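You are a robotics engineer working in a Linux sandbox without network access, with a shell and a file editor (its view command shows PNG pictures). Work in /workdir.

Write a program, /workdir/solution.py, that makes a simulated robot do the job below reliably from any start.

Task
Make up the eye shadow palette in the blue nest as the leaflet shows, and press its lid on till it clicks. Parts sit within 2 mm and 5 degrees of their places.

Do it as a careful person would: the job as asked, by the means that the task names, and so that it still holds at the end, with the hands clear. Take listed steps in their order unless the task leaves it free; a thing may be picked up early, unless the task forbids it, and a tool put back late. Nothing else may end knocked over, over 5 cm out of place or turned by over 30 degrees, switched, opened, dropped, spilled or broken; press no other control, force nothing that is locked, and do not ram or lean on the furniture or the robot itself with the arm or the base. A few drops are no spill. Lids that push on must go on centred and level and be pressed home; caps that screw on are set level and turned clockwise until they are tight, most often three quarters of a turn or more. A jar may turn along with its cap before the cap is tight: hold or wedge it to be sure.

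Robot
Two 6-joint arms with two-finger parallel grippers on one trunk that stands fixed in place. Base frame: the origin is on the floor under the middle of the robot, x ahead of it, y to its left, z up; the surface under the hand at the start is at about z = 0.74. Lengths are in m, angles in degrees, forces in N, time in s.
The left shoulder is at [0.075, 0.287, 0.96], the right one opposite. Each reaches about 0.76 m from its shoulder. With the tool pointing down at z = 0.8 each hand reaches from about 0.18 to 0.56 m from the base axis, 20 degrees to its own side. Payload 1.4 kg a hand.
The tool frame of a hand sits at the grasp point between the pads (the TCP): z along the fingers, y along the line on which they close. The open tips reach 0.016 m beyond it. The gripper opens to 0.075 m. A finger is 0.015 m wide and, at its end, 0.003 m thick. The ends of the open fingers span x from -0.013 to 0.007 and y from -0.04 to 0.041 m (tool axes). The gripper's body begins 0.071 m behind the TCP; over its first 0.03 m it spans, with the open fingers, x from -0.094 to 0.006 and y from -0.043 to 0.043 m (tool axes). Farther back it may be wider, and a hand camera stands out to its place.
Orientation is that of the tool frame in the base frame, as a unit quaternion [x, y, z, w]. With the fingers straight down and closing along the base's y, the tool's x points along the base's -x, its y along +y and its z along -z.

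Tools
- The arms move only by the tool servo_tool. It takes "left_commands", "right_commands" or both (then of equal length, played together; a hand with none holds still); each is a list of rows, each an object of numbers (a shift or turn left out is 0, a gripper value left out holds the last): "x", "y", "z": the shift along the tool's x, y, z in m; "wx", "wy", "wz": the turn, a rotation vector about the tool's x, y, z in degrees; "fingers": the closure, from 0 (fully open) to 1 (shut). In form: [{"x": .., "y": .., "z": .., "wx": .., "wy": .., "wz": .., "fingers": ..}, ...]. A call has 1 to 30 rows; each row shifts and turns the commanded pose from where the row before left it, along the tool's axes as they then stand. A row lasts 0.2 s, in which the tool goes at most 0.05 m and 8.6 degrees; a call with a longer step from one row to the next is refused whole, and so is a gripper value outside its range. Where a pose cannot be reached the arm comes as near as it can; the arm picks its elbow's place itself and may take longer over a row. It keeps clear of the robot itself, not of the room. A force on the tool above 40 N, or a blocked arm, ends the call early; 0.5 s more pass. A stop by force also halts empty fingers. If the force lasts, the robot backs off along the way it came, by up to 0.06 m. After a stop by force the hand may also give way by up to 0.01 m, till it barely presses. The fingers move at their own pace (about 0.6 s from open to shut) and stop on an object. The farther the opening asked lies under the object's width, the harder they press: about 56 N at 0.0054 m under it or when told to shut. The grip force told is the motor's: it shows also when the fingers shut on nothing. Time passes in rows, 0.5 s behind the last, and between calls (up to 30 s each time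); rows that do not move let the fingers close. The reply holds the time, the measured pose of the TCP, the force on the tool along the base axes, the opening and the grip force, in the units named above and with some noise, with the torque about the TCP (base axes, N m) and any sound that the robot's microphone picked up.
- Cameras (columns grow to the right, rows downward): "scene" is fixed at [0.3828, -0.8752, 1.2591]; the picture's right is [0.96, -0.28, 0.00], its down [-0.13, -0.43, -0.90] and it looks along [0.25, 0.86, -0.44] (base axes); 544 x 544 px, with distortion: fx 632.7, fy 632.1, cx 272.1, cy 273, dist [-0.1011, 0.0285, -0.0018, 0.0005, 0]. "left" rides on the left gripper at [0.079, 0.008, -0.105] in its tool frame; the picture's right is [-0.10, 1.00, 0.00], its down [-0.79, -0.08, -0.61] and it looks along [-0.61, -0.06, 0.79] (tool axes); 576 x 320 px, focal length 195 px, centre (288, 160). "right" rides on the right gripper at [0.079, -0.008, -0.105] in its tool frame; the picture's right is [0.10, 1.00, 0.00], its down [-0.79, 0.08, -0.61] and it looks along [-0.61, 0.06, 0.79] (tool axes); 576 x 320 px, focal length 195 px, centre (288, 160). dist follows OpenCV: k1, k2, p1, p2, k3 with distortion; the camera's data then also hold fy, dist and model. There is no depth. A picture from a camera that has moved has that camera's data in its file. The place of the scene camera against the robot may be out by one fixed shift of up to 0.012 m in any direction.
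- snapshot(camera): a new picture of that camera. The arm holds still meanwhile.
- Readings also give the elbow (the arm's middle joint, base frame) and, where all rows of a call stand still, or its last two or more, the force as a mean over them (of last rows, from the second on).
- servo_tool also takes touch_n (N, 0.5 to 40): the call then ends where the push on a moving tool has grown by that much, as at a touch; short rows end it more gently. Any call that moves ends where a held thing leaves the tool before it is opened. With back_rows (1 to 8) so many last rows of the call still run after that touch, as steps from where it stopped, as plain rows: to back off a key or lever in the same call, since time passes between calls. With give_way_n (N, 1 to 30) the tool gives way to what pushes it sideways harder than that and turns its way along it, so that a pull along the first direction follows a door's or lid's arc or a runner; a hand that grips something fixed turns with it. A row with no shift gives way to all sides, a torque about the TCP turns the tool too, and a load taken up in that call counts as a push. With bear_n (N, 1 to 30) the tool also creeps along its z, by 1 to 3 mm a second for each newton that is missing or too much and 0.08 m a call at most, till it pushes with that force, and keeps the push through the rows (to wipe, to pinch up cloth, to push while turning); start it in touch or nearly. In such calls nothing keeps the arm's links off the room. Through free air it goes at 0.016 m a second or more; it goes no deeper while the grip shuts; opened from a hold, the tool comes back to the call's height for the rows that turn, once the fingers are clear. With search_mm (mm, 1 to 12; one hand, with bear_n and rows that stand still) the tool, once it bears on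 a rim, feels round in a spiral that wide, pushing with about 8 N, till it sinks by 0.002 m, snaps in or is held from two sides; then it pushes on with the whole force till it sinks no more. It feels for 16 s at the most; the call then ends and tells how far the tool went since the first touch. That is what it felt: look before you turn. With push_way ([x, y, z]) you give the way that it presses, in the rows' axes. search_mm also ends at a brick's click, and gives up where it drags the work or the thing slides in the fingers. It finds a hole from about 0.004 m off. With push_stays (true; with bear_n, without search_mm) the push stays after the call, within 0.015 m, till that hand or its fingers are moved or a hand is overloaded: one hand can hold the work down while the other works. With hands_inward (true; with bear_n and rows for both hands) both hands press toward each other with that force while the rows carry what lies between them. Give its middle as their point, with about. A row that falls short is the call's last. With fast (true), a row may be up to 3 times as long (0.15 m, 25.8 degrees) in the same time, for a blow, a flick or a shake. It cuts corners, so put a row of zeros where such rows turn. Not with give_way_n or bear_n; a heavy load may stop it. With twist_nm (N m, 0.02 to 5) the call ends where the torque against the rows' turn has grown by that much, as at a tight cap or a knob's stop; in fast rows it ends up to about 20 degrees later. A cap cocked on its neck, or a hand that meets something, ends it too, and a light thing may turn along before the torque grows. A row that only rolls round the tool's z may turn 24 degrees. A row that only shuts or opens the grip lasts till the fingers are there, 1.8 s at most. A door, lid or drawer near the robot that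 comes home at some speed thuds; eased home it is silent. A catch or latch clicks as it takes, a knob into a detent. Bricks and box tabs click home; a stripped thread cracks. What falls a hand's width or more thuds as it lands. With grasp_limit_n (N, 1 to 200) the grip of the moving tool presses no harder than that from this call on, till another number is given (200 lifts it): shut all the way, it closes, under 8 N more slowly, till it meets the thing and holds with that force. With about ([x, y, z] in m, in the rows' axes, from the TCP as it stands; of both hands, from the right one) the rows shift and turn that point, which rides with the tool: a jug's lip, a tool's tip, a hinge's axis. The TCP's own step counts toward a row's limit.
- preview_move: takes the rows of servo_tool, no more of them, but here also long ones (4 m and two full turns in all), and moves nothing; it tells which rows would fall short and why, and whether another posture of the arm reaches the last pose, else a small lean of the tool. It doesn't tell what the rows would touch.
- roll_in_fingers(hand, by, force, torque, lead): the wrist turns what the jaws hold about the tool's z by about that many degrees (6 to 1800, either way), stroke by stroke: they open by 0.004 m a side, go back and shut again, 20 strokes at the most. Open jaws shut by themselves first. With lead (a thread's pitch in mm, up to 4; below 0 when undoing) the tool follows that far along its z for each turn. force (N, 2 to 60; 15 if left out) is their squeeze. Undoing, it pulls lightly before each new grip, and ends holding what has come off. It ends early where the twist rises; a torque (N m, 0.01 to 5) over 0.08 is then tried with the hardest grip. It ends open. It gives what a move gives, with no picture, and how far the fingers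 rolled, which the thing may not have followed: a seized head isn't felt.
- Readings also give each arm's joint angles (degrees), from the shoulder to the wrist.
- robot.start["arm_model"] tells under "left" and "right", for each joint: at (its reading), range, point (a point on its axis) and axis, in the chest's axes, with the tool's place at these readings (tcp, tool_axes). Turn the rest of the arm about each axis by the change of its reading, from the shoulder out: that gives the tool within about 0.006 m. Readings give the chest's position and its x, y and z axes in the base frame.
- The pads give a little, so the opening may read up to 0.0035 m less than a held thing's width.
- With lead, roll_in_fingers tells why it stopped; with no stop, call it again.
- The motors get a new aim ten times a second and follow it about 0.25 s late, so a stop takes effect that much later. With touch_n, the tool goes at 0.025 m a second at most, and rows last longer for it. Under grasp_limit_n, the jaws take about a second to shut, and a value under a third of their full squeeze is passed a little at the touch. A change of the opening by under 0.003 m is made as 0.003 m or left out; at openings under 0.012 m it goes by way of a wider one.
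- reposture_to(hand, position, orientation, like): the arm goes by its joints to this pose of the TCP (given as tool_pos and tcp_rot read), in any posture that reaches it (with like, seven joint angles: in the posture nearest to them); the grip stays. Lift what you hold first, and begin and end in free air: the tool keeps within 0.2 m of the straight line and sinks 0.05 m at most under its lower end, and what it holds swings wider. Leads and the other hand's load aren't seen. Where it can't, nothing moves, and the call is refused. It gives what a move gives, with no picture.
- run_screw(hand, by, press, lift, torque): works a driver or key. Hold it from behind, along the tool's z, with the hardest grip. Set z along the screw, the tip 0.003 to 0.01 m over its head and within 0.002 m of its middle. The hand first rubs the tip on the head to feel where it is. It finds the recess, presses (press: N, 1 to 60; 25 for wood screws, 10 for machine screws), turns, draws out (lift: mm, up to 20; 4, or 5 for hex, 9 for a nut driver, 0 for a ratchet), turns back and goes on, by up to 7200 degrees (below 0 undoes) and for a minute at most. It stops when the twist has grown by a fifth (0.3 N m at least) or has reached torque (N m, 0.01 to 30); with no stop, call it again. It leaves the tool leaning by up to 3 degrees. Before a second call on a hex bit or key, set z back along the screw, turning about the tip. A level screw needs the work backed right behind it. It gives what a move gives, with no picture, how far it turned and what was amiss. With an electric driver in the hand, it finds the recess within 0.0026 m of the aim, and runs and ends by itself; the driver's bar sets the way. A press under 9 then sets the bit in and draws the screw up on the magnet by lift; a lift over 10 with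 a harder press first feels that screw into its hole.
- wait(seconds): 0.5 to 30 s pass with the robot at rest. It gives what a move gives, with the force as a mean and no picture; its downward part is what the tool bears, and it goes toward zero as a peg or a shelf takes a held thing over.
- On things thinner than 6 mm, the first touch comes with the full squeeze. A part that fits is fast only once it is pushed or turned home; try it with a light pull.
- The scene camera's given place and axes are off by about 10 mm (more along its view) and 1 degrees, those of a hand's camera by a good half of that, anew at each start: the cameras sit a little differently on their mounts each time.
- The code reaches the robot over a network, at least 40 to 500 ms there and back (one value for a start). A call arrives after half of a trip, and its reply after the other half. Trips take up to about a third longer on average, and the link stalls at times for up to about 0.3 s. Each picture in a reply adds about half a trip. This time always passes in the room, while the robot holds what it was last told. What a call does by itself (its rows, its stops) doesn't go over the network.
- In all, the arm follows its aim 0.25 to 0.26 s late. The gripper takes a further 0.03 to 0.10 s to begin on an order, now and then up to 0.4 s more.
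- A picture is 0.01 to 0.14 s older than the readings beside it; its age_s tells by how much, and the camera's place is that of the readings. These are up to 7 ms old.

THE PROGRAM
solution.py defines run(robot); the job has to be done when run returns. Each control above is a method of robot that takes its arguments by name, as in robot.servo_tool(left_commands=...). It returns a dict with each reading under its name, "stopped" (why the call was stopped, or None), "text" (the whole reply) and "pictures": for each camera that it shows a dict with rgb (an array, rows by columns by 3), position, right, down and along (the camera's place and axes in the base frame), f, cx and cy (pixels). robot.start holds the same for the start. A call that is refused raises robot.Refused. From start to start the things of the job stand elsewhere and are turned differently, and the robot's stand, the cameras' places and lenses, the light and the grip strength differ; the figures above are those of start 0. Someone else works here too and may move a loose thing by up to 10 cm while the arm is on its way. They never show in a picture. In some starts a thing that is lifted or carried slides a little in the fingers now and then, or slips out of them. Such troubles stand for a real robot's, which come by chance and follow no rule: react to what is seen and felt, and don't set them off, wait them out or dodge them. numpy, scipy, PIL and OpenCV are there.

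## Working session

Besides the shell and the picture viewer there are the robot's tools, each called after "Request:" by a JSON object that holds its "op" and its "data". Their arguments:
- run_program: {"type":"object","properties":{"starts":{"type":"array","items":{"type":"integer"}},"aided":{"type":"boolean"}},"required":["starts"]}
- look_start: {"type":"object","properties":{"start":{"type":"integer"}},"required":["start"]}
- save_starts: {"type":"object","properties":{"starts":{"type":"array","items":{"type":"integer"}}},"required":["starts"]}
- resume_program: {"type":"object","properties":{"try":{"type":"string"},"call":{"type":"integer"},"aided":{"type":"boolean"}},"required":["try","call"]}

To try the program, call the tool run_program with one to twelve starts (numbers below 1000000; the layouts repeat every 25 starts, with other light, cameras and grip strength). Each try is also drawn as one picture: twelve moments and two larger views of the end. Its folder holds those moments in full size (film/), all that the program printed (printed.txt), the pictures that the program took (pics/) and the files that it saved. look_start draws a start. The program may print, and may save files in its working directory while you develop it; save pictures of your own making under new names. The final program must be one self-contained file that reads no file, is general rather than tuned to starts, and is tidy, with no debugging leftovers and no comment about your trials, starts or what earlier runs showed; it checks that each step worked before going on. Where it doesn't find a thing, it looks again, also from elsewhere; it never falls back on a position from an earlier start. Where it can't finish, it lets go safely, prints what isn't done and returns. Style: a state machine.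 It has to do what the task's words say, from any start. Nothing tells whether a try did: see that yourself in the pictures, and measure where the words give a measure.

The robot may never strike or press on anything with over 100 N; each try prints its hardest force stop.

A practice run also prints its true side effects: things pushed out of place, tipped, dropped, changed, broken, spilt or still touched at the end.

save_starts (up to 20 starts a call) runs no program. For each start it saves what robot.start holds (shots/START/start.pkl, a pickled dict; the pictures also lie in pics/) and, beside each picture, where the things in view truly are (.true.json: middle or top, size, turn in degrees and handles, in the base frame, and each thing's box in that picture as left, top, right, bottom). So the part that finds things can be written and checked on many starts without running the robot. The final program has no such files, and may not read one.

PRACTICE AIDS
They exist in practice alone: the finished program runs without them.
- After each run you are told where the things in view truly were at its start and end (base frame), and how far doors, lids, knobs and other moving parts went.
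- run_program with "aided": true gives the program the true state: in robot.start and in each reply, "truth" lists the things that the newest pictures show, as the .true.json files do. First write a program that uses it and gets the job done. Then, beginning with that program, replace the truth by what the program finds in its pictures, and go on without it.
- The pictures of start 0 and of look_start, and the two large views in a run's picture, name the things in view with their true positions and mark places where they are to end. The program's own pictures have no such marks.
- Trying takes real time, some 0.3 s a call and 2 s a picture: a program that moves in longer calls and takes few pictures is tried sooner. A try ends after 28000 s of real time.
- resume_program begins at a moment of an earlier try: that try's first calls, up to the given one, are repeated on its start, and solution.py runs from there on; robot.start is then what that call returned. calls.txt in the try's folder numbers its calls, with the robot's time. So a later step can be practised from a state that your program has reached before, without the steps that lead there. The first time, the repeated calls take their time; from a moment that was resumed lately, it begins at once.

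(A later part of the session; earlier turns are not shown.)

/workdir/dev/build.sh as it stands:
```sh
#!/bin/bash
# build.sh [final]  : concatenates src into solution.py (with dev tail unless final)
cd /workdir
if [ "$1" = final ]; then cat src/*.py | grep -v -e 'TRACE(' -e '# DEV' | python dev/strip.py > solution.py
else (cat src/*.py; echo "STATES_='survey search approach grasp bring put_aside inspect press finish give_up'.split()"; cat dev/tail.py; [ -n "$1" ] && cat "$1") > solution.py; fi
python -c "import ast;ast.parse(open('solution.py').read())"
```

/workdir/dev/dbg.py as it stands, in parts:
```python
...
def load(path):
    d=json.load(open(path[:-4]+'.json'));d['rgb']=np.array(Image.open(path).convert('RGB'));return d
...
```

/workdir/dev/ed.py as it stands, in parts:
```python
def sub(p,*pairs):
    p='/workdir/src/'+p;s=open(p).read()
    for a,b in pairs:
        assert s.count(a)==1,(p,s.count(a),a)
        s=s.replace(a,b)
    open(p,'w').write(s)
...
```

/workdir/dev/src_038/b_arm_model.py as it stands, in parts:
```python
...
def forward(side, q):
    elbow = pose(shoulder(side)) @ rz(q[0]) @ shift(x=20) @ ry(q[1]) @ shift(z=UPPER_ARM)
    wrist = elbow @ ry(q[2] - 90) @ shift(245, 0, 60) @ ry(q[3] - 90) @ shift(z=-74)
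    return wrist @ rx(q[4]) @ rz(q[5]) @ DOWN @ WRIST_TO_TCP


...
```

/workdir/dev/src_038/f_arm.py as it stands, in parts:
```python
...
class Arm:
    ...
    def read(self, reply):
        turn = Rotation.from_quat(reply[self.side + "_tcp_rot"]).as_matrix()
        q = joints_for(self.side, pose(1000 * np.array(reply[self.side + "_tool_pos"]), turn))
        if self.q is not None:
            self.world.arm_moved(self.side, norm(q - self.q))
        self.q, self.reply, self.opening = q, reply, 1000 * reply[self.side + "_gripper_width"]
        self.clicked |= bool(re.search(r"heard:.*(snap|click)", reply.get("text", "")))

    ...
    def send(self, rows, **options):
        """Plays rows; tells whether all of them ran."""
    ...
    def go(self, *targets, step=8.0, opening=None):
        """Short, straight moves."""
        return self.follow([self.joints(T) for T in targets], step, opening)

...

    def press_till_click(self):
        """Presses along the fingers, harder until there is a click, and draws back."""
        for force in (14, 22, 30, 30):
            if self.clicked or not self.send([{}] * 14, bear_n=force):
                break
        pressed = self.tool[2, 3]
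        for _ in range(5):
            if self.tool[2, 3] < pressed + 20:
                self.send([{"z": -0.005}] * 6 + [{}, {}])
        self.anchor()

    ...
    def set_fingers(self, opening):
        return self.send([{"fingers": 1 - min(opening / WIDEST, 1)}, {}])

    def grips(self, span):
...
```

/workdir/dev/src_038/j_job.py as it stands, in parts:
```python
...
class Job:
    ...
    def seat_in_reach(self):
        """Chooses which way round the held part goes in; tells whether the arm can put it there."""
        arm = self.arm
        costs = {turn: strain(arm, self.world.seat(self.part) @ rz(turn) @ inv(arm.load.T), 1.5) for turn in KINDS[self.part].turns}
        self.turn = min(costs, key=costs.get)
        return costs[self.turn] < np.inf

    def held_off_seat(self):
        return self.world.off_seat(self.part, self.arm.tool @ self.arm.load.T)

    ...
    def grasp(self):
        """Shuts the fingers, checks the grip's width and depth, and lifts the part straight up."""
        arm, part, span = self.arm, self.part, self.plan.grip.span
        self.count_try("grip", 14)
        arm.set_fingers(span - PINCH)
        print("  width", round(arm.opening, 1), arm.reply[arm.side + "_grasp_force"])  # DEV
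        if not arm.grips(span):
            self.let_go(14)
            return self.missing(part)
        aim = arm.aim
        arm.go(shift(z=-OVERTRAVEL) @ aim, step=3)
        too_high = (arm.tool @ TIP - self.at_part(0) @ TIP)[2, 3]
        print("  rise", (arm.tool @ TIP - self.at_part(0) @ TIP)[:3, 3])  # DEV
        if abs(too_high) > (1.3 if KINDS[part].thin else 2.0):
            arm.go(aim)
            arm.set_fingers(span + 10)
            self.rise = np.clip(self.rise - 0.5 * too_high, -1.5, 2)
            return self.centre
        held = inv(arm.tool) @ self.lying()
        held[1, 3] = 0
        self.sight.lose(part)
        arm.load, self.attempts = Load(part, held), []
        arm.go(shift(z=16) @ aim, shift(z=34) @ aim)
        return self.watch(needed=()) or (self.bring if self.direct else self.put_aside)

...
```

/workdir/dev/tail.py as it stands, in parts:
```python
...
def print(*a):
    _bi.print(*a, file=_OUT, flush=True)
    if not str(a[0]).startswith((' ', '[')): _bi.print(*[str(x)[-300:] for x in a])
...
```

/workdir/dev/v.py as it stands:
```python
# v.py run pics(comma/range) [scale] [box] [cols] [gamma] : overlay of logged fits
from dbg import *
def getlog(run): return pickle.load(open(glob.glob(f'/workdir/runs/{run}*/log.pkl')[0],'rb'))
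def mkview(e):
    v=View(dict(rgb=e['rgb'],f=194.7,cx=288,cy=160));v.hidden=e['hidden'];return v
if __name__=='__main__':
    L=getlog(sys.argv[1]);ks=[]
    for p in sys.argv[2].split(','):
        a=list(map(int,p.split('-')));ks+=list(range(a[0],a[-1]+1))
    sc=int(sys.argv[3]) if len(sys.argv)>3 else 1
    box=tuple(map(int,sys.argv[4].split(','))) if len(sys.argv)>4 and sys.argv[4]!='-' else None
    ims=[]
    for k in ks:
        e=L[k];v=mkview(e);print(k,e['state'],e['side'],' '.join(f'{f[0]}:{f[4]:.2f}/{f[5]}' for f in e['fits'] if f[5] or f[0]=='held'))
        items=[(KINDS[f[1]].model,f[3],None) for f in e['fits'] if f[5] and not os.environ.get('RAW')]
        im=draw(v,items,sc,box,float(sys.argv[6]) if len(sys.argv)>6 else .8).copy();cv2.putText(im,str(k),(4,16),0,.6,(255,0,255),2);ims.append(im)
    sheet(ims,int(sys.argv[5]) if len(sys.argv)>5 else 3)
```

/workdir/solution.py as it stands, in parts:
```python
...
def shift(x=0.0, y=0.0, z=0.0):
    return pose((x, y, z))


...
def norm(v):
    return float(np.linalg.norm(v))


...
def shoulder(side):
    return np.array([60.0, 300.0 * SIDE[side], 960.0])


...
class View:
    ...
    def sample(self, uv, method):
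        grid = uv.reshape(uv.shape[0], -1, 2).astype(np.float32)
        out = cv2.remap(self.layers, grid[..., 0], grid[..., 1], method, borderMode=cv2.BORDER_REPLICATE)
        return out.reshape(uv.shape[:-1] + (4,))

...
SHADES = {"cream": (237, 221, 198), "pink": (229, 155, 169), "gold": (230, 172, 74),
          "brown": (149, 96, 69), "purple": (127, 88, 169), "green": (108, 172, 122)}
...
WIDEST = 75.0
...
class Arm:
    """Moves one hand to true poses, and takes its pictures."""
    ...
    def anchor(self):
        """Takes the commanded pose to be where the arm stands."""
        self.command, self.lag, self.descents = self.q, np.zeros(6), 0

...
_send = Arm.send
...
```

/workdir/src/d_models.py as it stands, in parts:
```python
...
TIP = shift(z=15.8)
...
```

```bash
cd /workdir; dev/build.sh; grep -n -B14 -A8 "STOP" runs/038_start31/dev.txt | cut -c1-220; echo ------; grep -n -B14 -A10 "STOP" runs/038_start41/dev.txt | cut -c1-220; cat dev/t24.py
```

```text
175-  lies  purple [-0.5 -0.5 -0.4  0.2  0.8  0.3]
176-  plan right 27 True (270, 22, 0, 0) [ 477.2 -113.3]
177-[approach green c292 p118]
178-  hover [6.3 2.  5.3] [-0.5 -0.8  0.8 -0.9 -0.1  0.3]
179-  hover [-2.2 -0.6 -1.5] [-0.5 -0.3 -0.  -0.3 -0.1  0.3]
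180-  felt 17.1 -1.1
181-  off [ 2.5 -1.4  1.2  0.1  0.2 -0.1]
182-  off [ 3.3 -0.4  2.4 -0.   0.3  0.1]
183-  off [-2.4 -0.  -1.1  0.  -0.5  0.2]
184-  off [ 3.   0.6  3.1 -0.1  0.2 -0.1]
185-  off [ 0.8  0.4 -0.4 -0.   0.1  0. ]
186-[grasp green c309 p126]
187-  width 19.8 24.5
188-  rise [ 2.9 -1.4  0.6]
189:   STOP 313 stopped in row 9 (right hand): the arm was blocked; the commanded pose is now the measured one
190-[bring green c314 p127]
191-  over  [  8.7 -13.7 -11.2] [0. 0. 0. 0. 0. 0.]
192-  over  [-6.9 -5.7 -7.7] [ 0.   1.1 -0.4  0.8  1.1 -0.8]
193-  over  [-1.1 -1.2 -1. ] [ 0.1  1.1 -0.3  0.8  1.2 -0.8]
194-  in hand [-2.2  0.  -1.7  0.2  0.3 -0.5]
195-  gauge [ 0.6 16.9  6.5  0.7 -0.4 -0. ]
196-  down  [ 0.8 -0.4  2.7  0.3 -0.2  0. ] 2.8 [-0.9 -1.5  0.1]
197-  down  [ 0.7 -0.5  2.9  0.2 -0.2 -0. ] 3.0 [-1.1 -1.4 -0. ]
------
146-[inspect brown c239 p94]
147-  lies  brown [ 0.1  0.1 -0.3 -0.4 -0.9  0.7]
148-  lies  brown [ 0.1  0.1 -0.3 -0.4 -0.9  0.7]
149-  plan right 0 False (0, 0, 0, 0) [ 344. -120.]
150-[approach purple c240 p95]
151-  hover [ 0.5  0.7 -1.5] [-0.1 -1.   1.   0.1 -0.2 -0.2]
152-  hover [-0.5 -0.4 -1.7] [-0.1 -0.9  1.1  0.1 -0.2 -0.4]
153-  felt 16.1 -0.1
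154-  off [-0.4 -0.7 -0.9  0.1 -0.1 -0.1]
155-[grasp purple c251 p99]
156-  width 25.1 34.7
157-  rise [1.7 0.6 0.5]
158-[put_aside purple c256 p100]
159-  spot [ 344. -120.] 30
160:   STOP 260 stopped in row 1 (right hand): the force on the tool passed its limit at 40 N (the readings are from after the stop); the commanded pose is now the measured one
161-  plan left 0 True (180, 0, 0, 0) [474.2  64.6]
162-[approach purple c262 p102]
163-  hover [-1.6 -0.3  0.3] [ 0.1  1.2 -1.5  0.5  0.2 -0. ]
164-  hover [-0.2 -0.6  4.3] [ 0.1  1.  -1.5  0.6  0.2 -0. ]
165-  hover [ 0.1  0.3 -0.3] [ 0.1  1.1 -1.6  0.7  0.2  0.1]
166-  felt 6.1 0.9
167-  off [-0.3 -0.5  0.1 -0.2  0.1  0. ]
168-[grasp purple c274 p107]
169-  width 25.1 36.2
170-  rise [ 0.1 -1.2 -0. ]
from v import *
L=getlog(sys.argv[1])
for k in range(int(sys.argv[2]),int(sys.argv[3])):
    e=L[k];tool=e['cam']@inv(e['mount']);print(k,e['state'],e['side'],'q',e['q'],'lee %.1f'%leeway(e['q']),'tip',(tool@TIP)[:3,3],'read',(forward(e['side'],e['q'])@TIP)[:3,3],'tilt %.0f'%tilt_of(tool@DOWN))
```

```bash
cd /workdir; sed -n 312,316p runs/038_start31/calls.txt | cut -c1-260; sed -n 258,262p runs/038_start41/calls.txt | cut -c1-260; cd dev; python t24.py 038_start31 124 129; python t24.py 038_start41 99 103; python - <<'E'
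from dbg import *
for run,ks in (('038_start31',range(309,317)),('038_start41',range(252,263))):
    for m in pickle.load(open(f'/workdir/runs/{run}/moves.pkl','rb')):
        if m[1] in ks: print(m[1],m[7],'cmd',m[3],'q',m[5],m[6],m[8],(forward(m[0],m[3])@TIP)[:3,3],(forward(m[0],m[5])@TIP)[:3,3])
E
python v.py 038_start31 125-126 1 - 2; cp /tmp/a.png /tmp/b.png;  python v.py 038_start41 100-101 1 - 2; python -c "
from PIL import Image
a=Image.open('/tmp/b.png');b=Image.open('/tmp/a.png');c=Image.new('RGB',(a.width,a.height*2));c.paste(a,(0,0));c.paste(b,(0,a.height));c.save('/tmp/a.png')"
```

```text
312 575.0 s servo_tool
313 577.9 s servo_tool
314 577.9 s snapshot
315 584.0 s servo_tool
316 584.0 s snapshot
258 490.0 s snapshot
259 493.5 s servo_tool
260 494.5 s servo_tool
261 496.7 s servo_tool
262 496.8 s snapshot
124 approach green right q [-15.73  74.06  33.03  46.71   5.28  16.15] lee 6.3 tip [ 606.3  -463.16  754.82] read [ 639.68 -458.48  769.08] tilt 22
125 approach green right q [-15.71  74.33  31.49  47.85   5.17  16.03] lee 5.1 tip [ 607.58 -463.75  759.5 ] read [ 640.81 -458.92  773.7 ] tilt 22
126 grasp green right q [-15.72  72.5   33.85  52.67   5.14  15.82] lee 6.9 tip [ 582.16 -455.94  762.12] read [ 615.71 -451.86  773.41] tilt 17
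127 bring green right q [23.8  37.96 90.27 25.81  9.2  30.47] lee 62.2 tip [ 486.22 -118.98  804.84] read [505.93 -95.53 815.68] tilt 23
128 bring green right q [25.34 41.32 89.32 22.64  9.1  29.38] lee 65.4 tip [ 492.47 -104.11  787.7 ] read [509.37 -78.94 797.27] tilt 24
99 grasp purple right q [-2.73 60.17 55.35 63.94 -1.6  91.11] lee 24.1 tip [ 550.63 -365.49  782.26] read [ 556.33 -372.75  785.11] tilt 1
100 put_aside purple right q [ 31.42  35.33 104.01  39.26  -1.82   0.43] lee 48.7 tip [ 345.33 -123.19  770.4 ] read [ 353.39 -127.93  771.61] tilt 0
101 put_aside purple right q [ 31.88  34.18 104.26  40.63  -1.8    0.65] lee 47.4 tip [ 341.12 -123.25  778.15] read [ 348.48 -127.89  778.21] tilt 0
102 approach purple left q [-64.18  63.1   48.17  63.56   1.71 -88.32] lee 22.1 tip [ 341.94 -123.77  786.22] read [ 334.04 -153.08  792.67] tilt 1
310 grasp cmd [-16.12  73.96  31.15  47.75   5.15  16.29] q [-15.78  73.74  32.21  47.23   5.19  15.96] True [-4.6, 1.0, 0.5] [ 642.61 -464.2   779.47] [ 641.92 -459.86  776.36]
312 go cmd [-16.12  74.37  32.37  46.12   5.15  16.29] q [-15.77  74.3   31.73  46.76   5.17  15.93] True [1.1, -0.2, 2.1] [ 642.84 -464.27  770.46] [ 644.21 -460.38  774.01]
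313 go cmd [-16.12  74.22  22.93  55.72   5.15  16.28] q [-15.72  72.5   33.85  52.67   5.14  15.82] False [0.1, 0.8, -1.0] [ 641.37 -463.79  813.36] [ 615.71 -451.86  773.41]
315 travel cmd [24.03 38.19 89.77 26.61 10.77 29.88] q [23.8  37.96 90.27 25.81  9.2  30.47] True [0.9, 0.9, 0.2] [501.74 -89.38 815.67] [505.93 -95.53 815.68]
252 grasp cmd [-2.88 61.04 58.97 59.07 -1.87 90.71] q [-2.74 62.14 57.46 59.22 -1.58 91.14] True [-1.8, 0.2, -0.1] [ 554.65 -374.85  762.74] [ 559.31 -372.95  759.81]
254 go cmd [-2.88 61.86 59.49 57.73 -1.87 90.71] q [-2.69 62.12 57.61 58.92 -1.58 91.09] True [-0.3, 0.3, 4.2] [ 554.74 -374.85  753.77] [ 559.85 -372.55  759.31]
255 go cmd [-2.88 58.48 56.   64.61 -1.87 90.71] q [-2.73 60.17 55.35 63.94 -1.6  91.11] True [-0.1, 0.9, 0.2] [ 554.38 -374.84  796.63] [ 556.33 -372.75  785.11]
257 travel cmd [ 31.8   34.7  104.07  40.3   -2.06  -0.22] q [ 31.42  35.33 104.01  39.26  -1.82   0.43] True [-0.8, -1.0, -0.3] [ 349.83 -127.83  775.68] [ 353.39 -127.93  771.61]
259 land cmd [ 31.91  39.29 106.64  32.72  -2.08  -0.32] q [ 31.82  38.41 106.11  33.65  -1.94   0.37] True [-1.6, 0.4, 7.2] [ 348.76 -127.68  738.06] [ 351.71 -126.59  744.92]
260 let_go cmd [ 31.91  39.29 106.64  32.72  -2.08  -0.32] q [ 31.89  39.18 105.73  34.17  -1.81   0.54] False [0.6, -0.4, -0.6] [ 348.76 -127.68  738.06] [ 349.28 -127.29  742.01]
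261 go cmd [ 31.89  33.62 103.64  41.82  -1.81   0.54] q [ 31.88  34.18 104.26  40.63  -1.8    0.65] True [0.5, 0.0, -0.8] [ 349.1  -127.4   783.95] [ 348.48 -127.89  778.21]
125 approach green right green:1.00/26
126 grasp green right held:0.52/8 held:0.92/13
100 put_aside purple right held:0.51/11 held:1.00/21 nest:0.69/65
101 put_aside purple right nest:0.67/72 case:0.45/7 insert:1.00/7 purple:1.00/30 applicator:0.78/9
```

View /tmp/a.png

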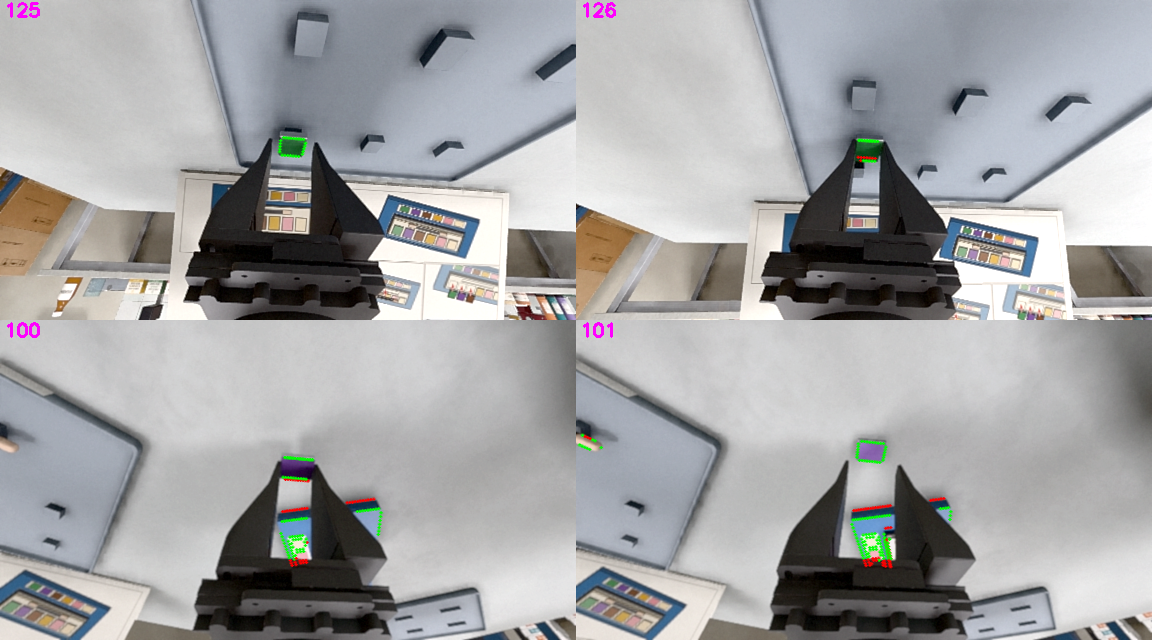

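```bash
cd /workdir; python - <<'E'
exec(open('/workdir/dev/ed.py').read())
sub('f_arm.py',
("""    def press_till_click(self):""","""    def lift(self, start, height):
        \"\"\"Rises straight up from a pose, and at last also a little inward, where the arm has reach to spare.\"\"\"
        inward = (shoulder(self.side) - start[:3, 3])[:2]
        end = shift(*6 * inward / norm(inward), height) @ start
        return self.go(shift(z=height / 2) @ start, end) or self.go(end)

    def press_till_click(self):"""),
("""        return self.send([{"fingers": 1 - min(opening / WIDEST, 1)}, {}])
""","""        rows = [{"fingers": 1 - min(opening / WIDEST, 1)}, {}]
        return self.send(rows) or self.send(rows)
"""))
sub('j_job.py',
("""        arm = self.arm
        arm.set_fingers(arm.opening + wider)
        arm.load = None
        aim = arm.aim
        if not arm.go(shift(z=22) @ aim, shift(z=42) @ aim):
            arm.go(shift(z=42) @ aim)
""","""        arm = self.arm
        arm.set_fingers(arm.opening + wider)
        arm.load = None
        arm.lift(arm.aim, 44)
"""),
("        arm.go(shift(z=16) @ aim, shift(z=34) @ aim)\n","        arm.lift(aim, 36)\n"))
E
dev/build.sh && grep -n "lift(" solution.py
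```

```text
766:    def lift(self, start, height):
1331:        arm.lift(arm.aim, 44)
1457:        arm.lift(aim, 36)
```

Request:
{"op": "run_program", "data": {"starts": [33,6,5,64,58,52,13,9], "aided": true}}

```text
start 33: the program ran to its end; ended at 896 s after 478 calls; force stops 0; side effects: none; picture: runs/042_start33/film.png
truly, at the start (base frame, m): palette nest middle [0.448, 0.094, 0.748], turned 156.0 degrees; palette case middle [0.466, 0.357, 0.757], turned -83.0 degrees; palette insert middle [0.553, 0.367, 0.757], turned -83.0 degrees; eye shadow pan middle [0.611, -0.235, 0.756], turned -86.0 degrees; eye shadow pan middle [0.616, -0.303, 0.756], turned -86.0 degrees; eye shadow pan middle [0.62, -0.37, 0.756], turned -86.0 degrees; eye shadow pan middle [0.531, -0.24, 0.756], turned -86.0 degrees; eye shadow pan middle [0.536, -0.308, 0.756], turned -86.0 degrees; eye shadow pan middle [0.54, -0.376, 0.756], turned -86.0 degrees; shadow applicator middle [0.451, -0.313, 0.756], turned -86.0 degrees; palette lid middle [0.641, 0.377, 0.757], turned -83.0 degrees; yellow t-shirt middle [0.31, -0.686, 0.775], its own corners (two of the hem, then the upper outer ends) [[0.305, -0.767, 0.742], [0.287, -0.691, 0.741], [0.408, -0.67, 0.741], [0.237, -0.747, 0.743]], the middle of its top edge [0.362, -0.594, 0.742], 17% lying open; gift box middle [0.19, 0.74, 0.885], turned 0.0 degrees; gift box lid middle [0.19, 0.817, 0.977], turned to 110.0 degrees (shut 0.0, open 115.0); small parcel middle [0.4, 0.8, 0.9], turned 0.0 degrees; second palette tray middle [0.531, -0.308, 0.746], turned -86.0 degrees
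truly, at the end (base frame, m): palette nest middle [0.448, 0.094, 0.748], turned 156.0 degrees; palette case middle [0.445, 0.087, 0.757], turned 156.0 degrees; palette insert middle [0.445, 0.086, 0.761], turned 156.0 degrees; eye shadow pan middle [0.431, 0.085, 0.765], turned -24.0 degrees; eye shadow pan middle [0.502, 0.053, 0.765], turned -24.0 degrees; eye shadow pan middle [0.382, 0.106, 0.765], turned -24.0 degrees; eye shadow pan middle [0.478, 0.064, 0.765], turned 156.0 degrees; eye shadow pan middle [0.407, 0.096, 0.766], turned -24.0 degrees; eye shadow pan middle [0.455, 0.075, 0.766], turned -24.0 degrees; shadow applicator middle [0.453, 0.101, 0.765], turned 156.0 degrees; palette lid middle [0.445, 0.087, 0.767], turned 156.0 degrees; second palette tray middle [0.531, -0.308, 0.746], turned -86.0 degrees; first palette tray middle [0.553, 0.367, 0.75], turned -83.0 degrees; yellow t-shirt middle [0.31, -0.686, 0.775], its own corners (two of the hem, then the upper outer ends) [[0.305, -0.767, 0.742], [0.287, -0.691, 0.741], [0.408, -0.67, 0.741], [0.237, -0.747, 0.743]], the middle of its top edge [0.362, -0.594, 0.742], 17% lying open; gift box middle [0.19, 0.74, 0.885], turned 0.0 degrees; small parcel middle [0.4, 0.8, 0.9], turned 0.0 degrees
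truly, parts that move: gift box lid turns from 0 (shut) to 115 (open) degrees: 110 at the start, 110 to 110 on the way, 110 at the end

start 6: the program ran to its end; ended at 818 s after 388 calls; force stops 0; side effects: none; picture: runs/042_start6/film.png
truly, at the start (base frame, m): palette nest middle [0.432, -0.075, 0.748], turned -37.0 degrees; palette case middle [0.485, 0.386, 0.757], turned -106.0 degrees; palette insert middle [0.569, 0.362, 0.757], turned -106.0 degrees; eye shadow pan middle [0.633, -0.311, 0.756], turned -91.0 degrees; eye shadow pan middle [0.631, -0.379, 0.756], turned -91.0 degrees; eye shadow pan middle [0.629, -0.447, 0.756], turned -91.0 degrees; eye shadow pan middle [0.553, -0.309, 0.756], turned -91.0 degrees; eye shadow pan middle [0.551, -0.377, 0.756], turned -91.0 degrees; eye shadow pan middle [0.549, -0.445, 0.756], turned -91.0 degrees; shadow applicator middle [0.466, -0.375, 0.756], turned -91.0 degrees; palette lid middle [0.653, 0.337, 0.757], turned -106.0 degrees; yellow t-shirt middle [0.31, -0.686, 0.775], its own corners (two of the hem, then the upper outer ends) [[0.305, -0.767, 0.742], [0.287, -0.691, 0.741], [0.408, -0.67, 0.741], [0.237, -0.747, 0.743]], the middle of its top edge [0.362, -0.594, 0.742], 17% lying open; gift box middle [0.19, 0.74, 0.885], turned 0.0 degrees; first palette tray middle [0.569, 0.362, 0.75], turned -106.0 degrees; small parcel middle [0.4, 0.8, 0.9], turned 0.0 degrees; second palette tray middle [0.546, -0.377, 0.746], turned -91.0 degrees
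truly, at the end (base frame, m): palette nest middle [0.432, -0.074, 0.748], turned -37.0 degrees; palette case middle [0.437, -0.068, 0.757], turned 143.0 degrees; palette insert middle [0.437, -0.068, 0.761], turned -37.0 degrees; eye shadow pan middle [0.451, -0.071, 0.765], turned -37.0 degrees; eye shadow pan middle [0.388, -0.024, 0.765], turned -37.0 degrees; eye shadow pan middle [0.493, -0.102, 0.765], turned -37.0 degrees; eye shadow pan middle [0.409, -0.039, 0.765], turned 143.0 degrees; eye shadow pan middle [0.471, -0.086, 0.765], turned 143.0 degrees; eye shadow pan middle [0.43, -0.055, 0.765], turned -37.0 degrees; shadow applicator middle [0.427, -0.081, 0.765], turned 143.0 degrees; palette lid middle [0.437, -0.068, 0.767], turned 143.0 degrees; second palette tray middle [0.546, -0.377, 0.746], turned -91.0 degrees; first palette tray middle [0.569, 0.361, 0.75], turned -106.0 degrees; yellow t-shirt middle [0.31, -0.686, 0.775], its own corners (two of the hem, then the upper outer ends) [[0.305, -0.767, 0.742], [0.287, -0.691, 0.741], [0.408, -0.67, 0.741], [0.237, -0.747, 0.743]], the middle of its top edge [0.362, -0.594, 0.742], 17% lying open; gift box middle [0.19, 0.74, 0.885], turned 0.0 degrees; small parcel middle [0.4, 0.8, 0.9], turned 0.0 degrees
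truly, parts that move: gift box lid turns from 0 (shut) to 115 (open) degrees: 110 at the start, 110 to 110 on the way, 110 at the end

start 5: the program ran to its end; ended at 711 s after 364 calls; force stops 0; side effects: none; picture: runs/042_start5/film.png
truly, at the start (base frame, m): palette nest middle [0.417, 0.009, 0.748], turned 28.0 degrees; palette case middle [0.431, 0.296, 0.757], turned -93.0 degrees; palette insert middle [0.518, 0.291, 0.757], turned -93.0 degrees; eye shadow pan middle [0.614, -0.319, 0.756], turned -108.0 degrees; eye shadow pan middle [0.594, -0.384, 0.756], turned -108.0 degrees; eye shadow pan middle [0.573, -0.449, 0.756], turned -108.0 degrees; eye shadow pan middle [0.538, -0.295, 0.756], turned -108.0 degrees; eye shadow pan middle [0.517, -0.36, 0.756], turned -108.0 degrees; eye shadow pan middle [0.497, -0.425, 0.756], turned -108.0 degrees; shadow applicator middle [0.436, -0.334, 0.756], turned -108.0 degrees; palette lid middle [0.606, 0.286, 0.757], turned -93.0 degrees; yellow t-shirt middle [0.31, -0.686, 0.775], its own corners (two of the hem, then the upper outer ends) [[0.305, -0.767, 0.742], [0.287, -0.691, 0.741], [0.408, -0.67, 0.741], [0.237, -0.747, 0.743]], the middle of its top edge [0.362, -0.594, 0.742], 17% lying open; first palette tray middle [0.518, 0.291, 0.75], turned -93.0 degrees; second palette tray middle [0.513, -0.358, 0.746], turned -108.0 degrees
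truly, at the end (base frame, m): palette nest middle [0.416, 0.009, 0.748], turned 28.0 degrees; palette case middle [0.412, 0.016, 0.757], turned -152.0 degrees; palette insert middle [0.412, 0.016, 0.761], turned 28.0 degrees; eye shadow pan middle [0.42, 0.029, 0.765], turned 28.0 degrees; eye shadow pan middle [0.351, -0.008, 0.765], turned 28.0 degrees; eye shadow pan middle [0.465, 0.053, 0.765], turned 28.0 degrees; eye shadow pan middle [0.374, 0.004, 0.765], turned -152.0 degrees; eye shadow pan middle [0.443, 0.041, 0.765], turned -152.0 degrees; eye shadow pan middle [0.397, 0.017, 0.765], turned -152.0 degrees; shadow applicator middle [0.419, 0.002, 0.765], turned -152.0 degrees; palette lid middle [0.412, 0.016, 0.767], turned 28.0 degrees; second palette tray middle [0.513, -0.358, 0.746], turned -108.0 degrees; first palette tray middle [0.519, 0.291, 0.75], turned -93.0 degrees; yellow t-shirt middle [0.31, -0.686, 0.775], its own corners (two of the hem, then the upper outer ends) [[0.305, -0.767, 0.742], [0.287, -0.691, 0.741], [0.408, -0.67, 0.741], [0.237, -0.747, 0.743]], the middle of its top edge [0.362, -0.594, 0.742], 17% lying open; gift box middle [0.19, 0.74, 0.885], turned 0.0 degrees; small parcel middle [0.4, 0.8, 0.9], turned 0.0 degrees

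start 64: the program ran to its end; ended at 806 s after 398 calls; force stops 0; side effects: none; picture: runs/042_start64/film.png
truly, at the start (base frame, m): palette nest middle [0.428, 0.058, 0.748], turned 27.0 degrees; palette case middle [0.464, 0.359, 0.757], turned -81.0 degrees; palette insert middle [0.551, 0.373, 0.757], turned -81.0 degrees; eye shadow pan middle [0.633, -0.316, 0.756], turned -103.0 degrees; eye shadow pan middle [0.618, -0.383, 0.756], turned -103.0 degrees; eye shadow pan middle [0.603, -0.449, 0.756], turned -103.0 degrees; eye shadow pan middle [0.554, -0.299, 0.756], turned -103.0 degrees; eye shadow pan middle [0.54, -0.365, 0.756], turned -103.0 degrees; eye shadow pan middle [0.525, -0.431, 0.756], turned -103.0 degrees; shadow applicator middle [0.457, -0.346, 0.756], turned -103.0 degrees; palette lid middle [0.638, 0.386, 0.757], turned -81.0 degrees; yellow t-shirt middle [0.31, -0.686, 0.775], its own corners (two of the hem, then the upper outer ends) [[0.305, -0.767, 0.742], [0.287, -0.691, 0.741], [0.408, -0.67, 0.741], [0.237, -0.747, 0.743]], the middle of its top edge [0.362, -0.594, 0.742], 17% lying open; second palette tray middle [0.535, -0.364, 0.746], turned -103.0 degrees; first palette tray middle [0.551, 0.373, 0.75], turned -81.0 degrees
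truly, at the end (base frame, m): palette nest middle [0.428, 0.058, 0.748], turned 27.0 degrees; palette case middle [0.423, 0.065, 0.757], turned -153.0 degrees; palette insert middle [0.423, 0.065, 0.761], turned 27.0 degrees; eye shadow pan middle [0.432, 0.078, 0.765], turned 28.0 degrees; eye shadow pan middle [0.362, 0.042, 0.765], turned 27.0 degrees; eye shadow pan middle [0.478, 0.102, 0.765], turned 27.0 degrees; eye shadow pan middle [0.386, 0.054, 0.765], turned -153.0 degrees; eye shadow pan middle [0.455, 0.09, 0.765], turned 27.0 degrees; eye shadow pan middle [0.408, 0.066, 0.766], turned 27.0 degrees; shadow applicator middle [0.431, 0.052, 0.765], turned 27.0 degrees; palette lid middle [0.423, 0.065, 0.767], turned -153.0 degrees; second palette tray middle [0.535, -0.364, 0.746], turned -103.0 degrees; first palette tray middle [0.551, 0.373, 0.75], turned -81.0 degrees; yellow t-shirt middle [0.31, -0.686, 0.775], its own corners (two of the hem, then the upper outer ends) [[0.305, -0.767, 0.742], [0.287, -0.691, 0.741], [0.408, -0.67, 0.741], [0.237, -0.747, 0.743]], the middle of its top edge [0.362, -0.594, 0.742], 17% lying open; gift box middle [0.19, 0.74, 0.885], turned 0.0 degrees; small parcel middle [0.4, 0.8, 0.9], turned 0.0 degrees

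start 58: the program ran to its end; ended at 796 s after 413 calls; force stops 0; side effects: none; picture: runs/042_start58/film.png
truly, at the start (base frame, m): palette nest middle [0.448, 0.094, 0.748], turned 156.0 degrees; palette case middle [0.466, 0.357, 0.757], turned -83.0 degrees; palette insert middle [0.553, 0.367, 0.757], turned -83.0 degrees; eye shadow pan middle [0.611, -0.235, 0.756], turned -86.0 degrees; eye shadow pan middle [0.616, -0.303, 0.756], turned -86.0 degrees; eye shadow pan middle [0.62, -0.37, 0.756], turned -86.0 degrees; eye shadow pan middle [0.531, -0.24, 0.756], turned -86.0 degrees; eye shadow pan middle [0.536, -0.308, 0.756], turned -86.0 degrees; eye shadow pan middle [0.54, -0.376, 0.756], turned -86.0 degrees; shadow applicator middle [0.451, -0.313, 0.756], turned -86.0 degrees; palette lid middle [0.641, 0.377, 0.757], turned -83.0 degrees; yellow t-shirt middle [0.31, -0.686, 0.775], its own corners (two of the hem, then the upper outer ends) [[0.305, -0.767, 0.742], [0.287, -0.691, 0.741], [0.408, -0.67, 0.741], [0.237, -0.747, 0.743]], the middle of its top edge [0.362, -0.594, 0.742], 17% lying open; second palette tray middle [0.531, -0.308, 0.746], turned -86.0 degrees; first palette tray middle [0.553, 0.367, 0.75], turned -83.0 degrees; blusher tester middle [0.36, -0.626, 0.561], turned -90.0 degrees
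truly, at the end (base frame, m): palette nest middle [0.448, 0.094, 0.748], turned 156.0 degrees; palette case middle [0.445, 0.086, 0.757], turned 156.0 degrees; palette insert middle [0.445, 0.086, 0.761], turned 156.0 degrees; eye shadow pan middle [0.43, 0.085, 0.765], turned -24.0 degrees; eye shadow pan middle [0.501, 0.054, 0.765], turned -24.0 degrees; eye shadow pan middle [0.382, 0.106, 0.765], turned -24.0 degrees; eye shadow pan middle [0.477, 0.064, 0.765], turned 156.0 degrees; eye shadow pan middle [0.406, 0.096, 0.765], turned -24.0 degrees; eye shadow pan middle [0.454, 0.075, 0.766], turned -23.0 degrees; shadow applicator middle [0.452, 0.1, 0.765], turned -24.0 degrees; palette lid middle [0.445, 0.086, 0.767], turned -24.0 degrees; second palette tray middle [0.531, -0.308, 0.746], turned -86.0 degrees; first palette tray middle [0.553, 0.367, 0.75], turned -83.0 degrees; yellow t-shirt middle [0.31, -0.686, 0.775], its own corners (two of the hem, then the upper outer ends) [[0.305, -0.767, 0.742], [0.287, -0.691, 0.741], [0.408, -0.67, 0.741], [0.237, -0.747, 0.743]], the middle of its top edge [0.362, -0.594, 0.742], 17% lying open; gift box middle [0.19, 0.74, 0.885], turned 0.0 degrees; small parcel middle [0.4, 0.8, 0.9], turned 0.0 degrees
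truly, parts that move: gift box lid turns from 0 (shut) to 115 (open) degrees: 110 at the start, 110 to 110 on the way, 110 at the end

start 52: the program ran to its end; ended at 739 s after 344 calls; force stops 0; side effects: none; picture: runs/042_start52/film.png
truly, at the start (base frame, m): palette nest middle [0.397, 0.038, 0.748], turned -102.0 degrees; palette case middle [0.46, 0.411, 0.757], turned -109.0 degrees; palette insert middle [0.544, 0.382, 0.757], turned -109.0 degrees; eye shadow pan middle [0.61, -0.244, 0.756], turned -89.0 degrees; eye shadow pan middle [0.611, -0.312, 0.756], turned -89.0 degrees; eye shadow pan middle [0.613, -0.38, 0.756], turned -89.0 degrees; eye shadow pan middle [0.53, -0.245, 0.756], turned -89.0 degrees; eye shadow pan middle [0.531, -0.313, 0.756], turned -89.0 degrees; eye shadow pan middle [0.533, -0.381, 0.756], turned -89.0 degrees; shadow applicator middle [0.446, -0.315, 0.756], turned -89.0 degrees; palette lid middle [0.627, 0.353, 0.757], turned -109.0 degrees; yellow t-shirt middle [0.31, -0.686, 0.775], its own corners (two of the hem, then the upper outer ends) [[0.305, -0.767, 0.742], [0.287, -0.691, 0.741], [0.408, -0.67, 0.741], [0.237, -0.747, 0.743]], the middle of its top edge [0.362, -0.594, 0.742], 17% lying open; second palette tray middle [0.526, -0.313, 0.746], turned -89.0 degrees; first palette tray middle [0.544, 0.382, 0.75], turned -109.0 degrees
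truly, at the end (base frame, m): palette nest middle [0.397, 0.038, 0.748], turned -102.0 degrees; palette case middle [0.405, 0.037, 0.757], turned 78.0 degrees; palette insert middle [0.406, 0.037, 0.761], turned -102.0 degrees; eye shadow pan middle [0.411, 0.023, 0.765], turned -102.0 degrees; eye shadow pan middle [0.426, 0.1, 0.765], turned -102.0 degrees; eye shadow pan middle [0.4, -0.029, 0.765], turned -102.0 degrees; eye shadow pan middle [0.421, 0.074, 0.765], turned 78.0 degrees; eye shadow pan middle [0.406, -0.002, 0.765], turned -102.0 degrees; eye shadow pan middle [0.416, 0.048, 0.765], turned -102.0 degrees; shadow applicator middle [0.391, 0.04, 0.765], turned -102.0 degrees; palette lid middle [0.405, 0.037, 0.767], turned -102.0 degrees; first palette tray middle [0.544, 0.382, 0.75], turned -109.0 degrees; second palette tray middle [0.527, -0.313, 0.746], turned -89.0 degrees; yellow t-shirt middle [0.31, -0.686, 0.775], its own corners (two of the hem, then the upper outer ends) [[0.305, -0.767, 0.742], [0.287, -0.691, 0.741], [0.408, -0.67, 0.741], [0.237, -0.747, 0.743]], the middle of its top edge [0.362, -0.594, 0.742], 17% lying open; gift box middle [0.19, 0.74, 0.885], turned 0.0 degrees; small parcel middle [0.4, 0.8, 0.9], turned 0.0 degrees

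start 13: the program ran to its end; ended at 806 s after 396 calls; force stops 0; side effects: none; picture: runs/042_start13/film.png
truly, at the start (base frame, m): palette nest middle [0.399, 0.009, 0.748], turned -139.0 degrees; palette case middle [0.424, 0.363, 0.757], turned -97.0 degrees; palette insert middle [0.511, 0.352, 0.757], turned -97.0 degrees; eye shadow pan middle [0.576, -0.248, 0.756], turned -89.0 degrees; eye shadow pan middle [0.578, -0.316, 0.756], turned -89.0 degrees; eye shadow pan middle [0.58, -0.384, 0.756], turned -89.0 degrees; eye shadow pan middle [0.496, -0.25, 0.756], turned -89.0 degrees; eye shadow pan middle [0.498, -0.318, 0.756], turned -89.0 degrees; eye shadow pan middle [0.5, -0.386, 0.756], turned -89.0 degrees; shadow applicator middle [0.413, -0.32, 0.756], turned -89.0 degrees; palette lid middle [0.598, 0.341, 0.757], turned -97.0 degrees; yellow t-shirt middle [0.31, -0.686, 0.775], its own corners (two of the hem, then the upper outer ends) [[0.305, -0.767, 0.742], [0.287, -0.691, 0.741], [0.408, -0.67, 0.741], [0.237, -0.747, 0.743]], the middle of its top edge [0.362, -0.594, 0.742], 17% lying open; second palette tray middle [0.493, -0.318, 0.746], turned -89.0 degrees; first palette tray middle [0.511, 0.352, 0.75], turned -97.0 degrees
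truly, at the end (base frame, m): palette nest middle [0.4, 0.009, 0.748], turned -139.0 degrees; palette case middle [0.406, 0.003, 0.757], turned 41.0 degrees; palette insert middle [0.406, 0.003, 0.761], turned -139.0 degrees; eye shadow pan middle [0.401, -0.011, 0.765], turned 41.0 degrees; eye shadow pan middle [0.459, 0.04, 0.765], turned -139.0 degrees; eye shadow pan middle [0.361, -0.045, 0.765], turned -140.0 degrees; eye shadow pan middle [0.439, 0.023, 0.765], turned -139.0 degrees; eye shadow pan middle [0.381, -0.029, 0.765], turned -139.0 degrees; eye shadow pan middle [0.42, 0.005, 0.765], turned -139.0 degrees; shadow applicator middle [0.396, 0.014, 0.765], turned -140.0 degrees; palette lid middle [0.406, 0.003, 0.767], turned 41.0 degrees; second palette tray middle [0.493, -0.318, 0.746], turned -89.0 degrees; first palette tray middle [0.511, 0.352, 0.75], turned -97.0 degrees; yellow t-shirt middle [0.31, -0.686, 0.775], its own corners (two of the hem, then the upper outer ends) [[0.305, -0.767, 0.742], [0.287, -0.691, 0.741], [0.408, -0.67, 0.741], [0.237, -0.747, 0.743]], the middle of its top edge [0.362, -0.594, 0.742], 17% lying open; small parcel middle [0.4, 0.8, 0.9], turned 0.0 degrees

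start 9: the program ran to its end; ended at 616 s after 325 calls; force stops 0; side effects: none; picture: runs/042_start9/film.png
truly, at the start (base frame, m): palette nest middle [0.472, -0.095, 0.748], turned 131.0 degrees; palette case middle [0.407, 0.196, 0.757], turned -74.0 degrees; palette insert middle [0.492, 0.22, 0.757], turned -74.0 degrees; eye shadow pan middle [0.632, -0.296, 0.756], turned -93.0 degrees; eye shadow pan middle [0.628, -0.364, 0.756], turned -93.0 degrees; eye shadow pan middle [0.624, -0.432, 0.756], turned -93.0 degrees; eye shadow pan middle [0.552, -0.292, 0.756], turned -93.0 degrees; eye shadow pan middle [0.548, -0.36, 0.756], turned -93.0 degrees; eye shadow pan middle [0.544, -0.427, 0.756], turned -93.0 degrees; shadow applicator middle [0.463, -0.354, 0.756], turned -93.0 degrees; palette lid middle [0.577, 0.244, 0.757], turned -74.0 degrees; yellow t-shirt middle [0.31, -0.736, 0.775], its own corners (two of the hem, then the upper outer ends) [[0.305, -0.817, 0.742], [0.287, -0.741, 0.741], [0.408, -0.72, 0.741], [0.237, -0.797, 0.743]], the middle of its top edge [0.362, -0.644, 0.742], 17% lying open; gift box middle [0.19, 0.69, 0.885], turned 0.0 degrees; small parcel middle [0.4, 0.75, 0.9], turned 0.0 degrees; first palette tray middle [0.492, 0.22, 0.75], turned -74.0 degrees; second palette tray middle [0.543, -0.359, 0.746], turned -93.0 degrees
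truly, at the end (base frame, m): palette nest middle [0.472, -0.096, 0.748], turned 131.0 degrees; palette case middle [0.467, -0.101, 0.757], turned -49.0 degrees; palette insert middle [0.466, -0.101, 0.761], turned 131.0 degrees; eye shadow pan middle [0.452, -0.096, 0.765], turned -49.0 degrees; eye shadow pan middle [0.504, -0.155, 0.765], turned -49.0 degrees; eye shadow pan middle [0.418, -0.057, 0.765], turned -49.0 degrees; eye shadow pan middle [0.486, -0.135, 0.765], turned 131.0 degrees; eye shadow pan middle [0.436, -0.077, 0.765], turned -49.0 degrees; eye shadow pan middle [0.469, -0.116, 0.765], turned -49.0 degrees; shadow applicator middle [0.478, -0.092, 0.765], turned -49.0 degrees; palette lid middle [0.467, -0.101, 0.767], turned -49.0 degrees; first palette tray middle [0.492, 0.22, 0.75], turned -74.0 degrees; second palette tray middle [0.543, -0.359, 0.746], turned -93.0 degrees; gift box middle [0.19, 0.69, 0.885], turned 0.0 degrees; yellow t-shirt middle [0.31, -0.736, 0.775], its own corners (two of the hem, then the upper outer ends) [[0.305, -0.817, 0.742], [0.287, -0.741, 0.741], [0.408, -0.72, 0.741], [0.237, -0.797, 0.743]], the middle of its top edge [0.362, -0.644, 0.742], 17% lying open
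truly, parts that move: gift box lid turns from 0 (shut) to 115 (open) degrees: 110 at the start, 110 to 110 on the way, 110 at the end
```

```bash
cd /workdir; ls -d runs/03[89]* runs/04* | tr '\n' ' '; echo; for d in runs/039* runs/040* runs/041*; do [ -d $d ] && echo $d $(ls $d | tr '\n' ' ') $(wc -l < $d/calls.txt 2>/dev/null); done; ls -la --time-style=full-iso src solution.py | cut -c25-; python dev/stat.py 042; grep -c "heard" runs/042*/dev.txt
```

```text
runs/038_start25 runs/038_start26 runs/038_start27 runs/038_start29 runs/038_start30 runs/038_start31 runs/038_start33 runs/038_start34 runs/038_start41 runs/038_start49 runs/042_start13 runs/042_start33 runs/042_start5 runs/042_start52 runs/042_start58 runs/042_start6 runs/042_start64 runs/042_start9 
 79133 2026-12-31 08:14:18.958555545 +0000 solution.py



  4096 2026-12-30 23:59:06.975820377 +0000 .
  4096 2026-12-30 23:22:19.881842900 +0000 ..
  2812 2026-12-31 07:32:46.706667015 +0000 a_geometry.py
  3520 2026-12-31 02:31:01.828344050 +0000 b_arm_model.py
  9606 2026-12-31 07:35:46.537204466 +0000 c_fit.py
  7901 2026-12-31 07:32:46.707416965 +0000 d_models.py
  5288 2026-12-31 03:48:26.799391048 +0000 e_world.py
  7486 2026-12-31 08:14:18.943696786 +0000 f_arm.py
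  5700 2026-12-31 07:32:46.707679935 +0000 g_find.py
  4359 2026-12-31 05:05:55.512719433 +0000 h_plan.py
  8032 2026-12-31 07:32:46.707934515 +0000 i_sight.py
 22145 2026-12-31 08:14:18.943952416 +0000 j_job.py
042_start13 None:S4 case: inse: crea:A3o5g3P1d5I2 pink: gold:S1d2 brow:o2d2 purp: gree:o3d4 appl:o2g2 lid:o3d8 None:
042_start33 None:S2 case: inse:S1o2 crea:S1A4o8g3P1d3I2 pink:A2o2g2P1 gold:o2 brow:o4g3 purp:o3 gree:d2 appl:A2o4g2P1 lid:A3o2g2P1 None:
042_start5 None:S4 case: inse: crea:o4 pink: gold:S1o2d2 brow:o3 purp:d8 gree:A2o4g2P1 appl:S1A2 lid:o4 None:
042_start52 None:S4 case: inse:S1 crea:o4d3 pink:d6 gold:d2 brow:o2d2 purp:d2 gree:d3 appl:S1 lid:o2d2 None:
042_start58 None:S2 case: inse:S1 crea:o7g3 pink:A2o4g2P1d2 gold:d3 brow:o2 purp:o3 gree:o2 appl:S1A2o3g2P1 lid:A4o6g3P1d2 None:
042_start6 None:S3 case: inse:S1A2o2g2P1 crea:o2d2 pink:d2 gold:d2 brow:o2d2 purp:d2 gree:A5o2d2 appl:S1o5g2 lid:A2o7g2P1d4 None:
042_start64 None:S4 case: inse:S1 crea:o3d3 pink: gold:d2 brow: purp:A2o4g2P1 gree:A2o4g2P1d3 appl:S1o3 lid:A2o6g3P1 None:
042_start9 None:S2 case: inse:S1A2o2g2P1 crea:o2 pink:o2d2 gold: brow:o3 purp:o2 gree: appl:S1 lid:o3d6 None:
runs/042_start13/dev.txt:1
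runs/042_start33/dev.txt:1
runs/042_start5/dev.txt:1
runs/042_start52/dev.txt:1
runs/042_start58/dev.txt:1
runs/042_start6/dev.txt:1
runs/042_start64/dev.txt:1
runs/042_start9/dev.txt:1
```

```bash
cd /workdir; for f in runs/03[0-9]*/dev.txt runs/04*/dev.txt; do awk -v f=$f '/^\[/{s=$0} /left the tool/{print substr(f,6,12), s, $2,$3,$4,$5,$6}' $f; done; ls -d runs/03[0-9]* runs/04* | wc -l; sed -n 1,32p runs/038_start34/dev.txt | cut -c1-150
```

```text
032_start12/ [bring cream c87 p34] 90 stopped in row 11
032_start12/ [grasp cream c165 p65] 169 stopped in row 8
036_start15/ [bring insert c56 p22] 66 stopped in row 4
036_start23/ [grasp insert c51 p21] 55 stopped in row 7
036_start3/d [grasp case c36 p17] 40 stopped in row 7
037_start20/ [bring lid c319 p128] 320 stopped in row 8
038_start34/ [grasp case c34 p16] 38 stopped in row 9
49
[survey None c0 p0]
[search nest c0 p0]
[survey None c4 p2]
[search applicator c4 p2]
[survey None c8 p4]
[search case c13 p6]
  plan left 9 True (180, 16, 0, 22) [458.4 -98.4]
[approach case c27 p13]
  hover [-0.7  1.1 -2.7] [-0.1  0.4  0.  -0.1  0.  -0.2]
  hover [-0.1  0.4 -1.1] [-0.1  0.5 -0.  -0.1 -0.1 -0.2]
  off [ 0.4  0.4 -0.2  0.3  0.1 -0.1]
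[grasp case c34 p16]
  width 55.0 36.0
  rise [ 0.3  0.3 -0.3]
   STOP 38 stopped in row 9 (left hand): the held thing left the tool; the commanded pose is now the measured one
The case left the fingers.
[search case c42 p17]
  plan left 9 True (180, 16, 0, 22) [458.5 -98. ]
[approach case c46 p19]
  hover [-1.6  1.7 -3.4] [ 0.1  0.4  0.4 -0.5 -0.2 -0.1]
  hover [0.8 0.2 0.4] [ 0.   0.4  0.3 -0.3 -0.3 -0.2]
  off [ 0.5 -0.9  0.7  0.2 -0.3  0.1]
[grasp case c53 p22]
  width 55.2 36.0
  rise [-0.8 -0.2 -1.2]
[bring case c58 p23]
  over  [ 4.3 -1.1  3.9] [-0.   0.4  0.2 -0.3 -0.1 -0.1]
  over  [ 2.5 -0.1  2.3] [-0.1 -0.   0.4 -0.6 -0.1 -0.2]
  in hand [-0.4  0.1 -0.2 -0.   0.2 -0.2]
  down  [-0.2 -0.1  0.2  0.1 -0.1 -0. ] 0.4 [0. 0. 0.]
[inspect case c67 p26]
  lies  case [ 0.2 -0.4  0.8  0.7 -0.8 -0.2]
```

```bash
cd /workdir; cat > dev/drop.py <<'E'

# ---- dev: lets go of some parts on the way, to practise the recovery
import random as _random
_DROPS = {}
_send2 = Arm.send
def _sd(self, rows, **o):
    caller = sys._getframe(2).f_code.co_name
    caller = 'lift' if caller == 'go' and sys._getframe(3).f_code.co_name == 'lift' else caller
    if self.load and _DROPS.get(self.load.name) == caller and len(rows) > 5:
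        del _DROPS[self.load.name]
        k = _RNG.randint(len(rows) // 2 if caller == 'lift' else 1, max(len(rows) - (3 if caller != 'land' else 8), len(rows) // 2))
        rows = [dict(r) for r in rows[:k + 2]]
        was = self.opening
        rows[k]['fingers'] = 1 - min((was + 7) / WIDEST, 1)
        _send(self, rows + [{}])
        _send(self, [{'fingers': 1 - max(was - 3.6, 0) / WIDEST}, {}])
        self.anchor()
        print('DROP', self.load.name, caller, k, 'tip', (self.tool @ TIP)[:3, 3], 'c%d p%d' % (_N[0], len(_LOG)))
        return False
    c, l = self.command.copy(), self.lag.copy(); r = _send(self, rows, **o)
    return r
Arm.send = _sd
_run2 = run
def run(robot):
    global _RNG
    _RNG = _random.Random(int(robot.start['pictures']['scene']['rgb'].sum()))
    for name in _RNG.sample(list(SHADES), 2) + _RNG.sample(['case', 'insert', 'applicator', 'lid'], 2):
        _DROPS[name] = _RNG.choice(['lift', 'travel', 'travel', 'lower', 'lower'])
    print('DROPS', _DROPS)
    _run2(robot)
E
dev/build.sh dev/drop.py && tail -3 solution.py
```

```text
        _DROPS[name] = _RNG.choice(['lift', 'travel', 'travel', 'lower', 'lower'])
    print('DROPS', _DROPS)
    _run2(robot)
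```

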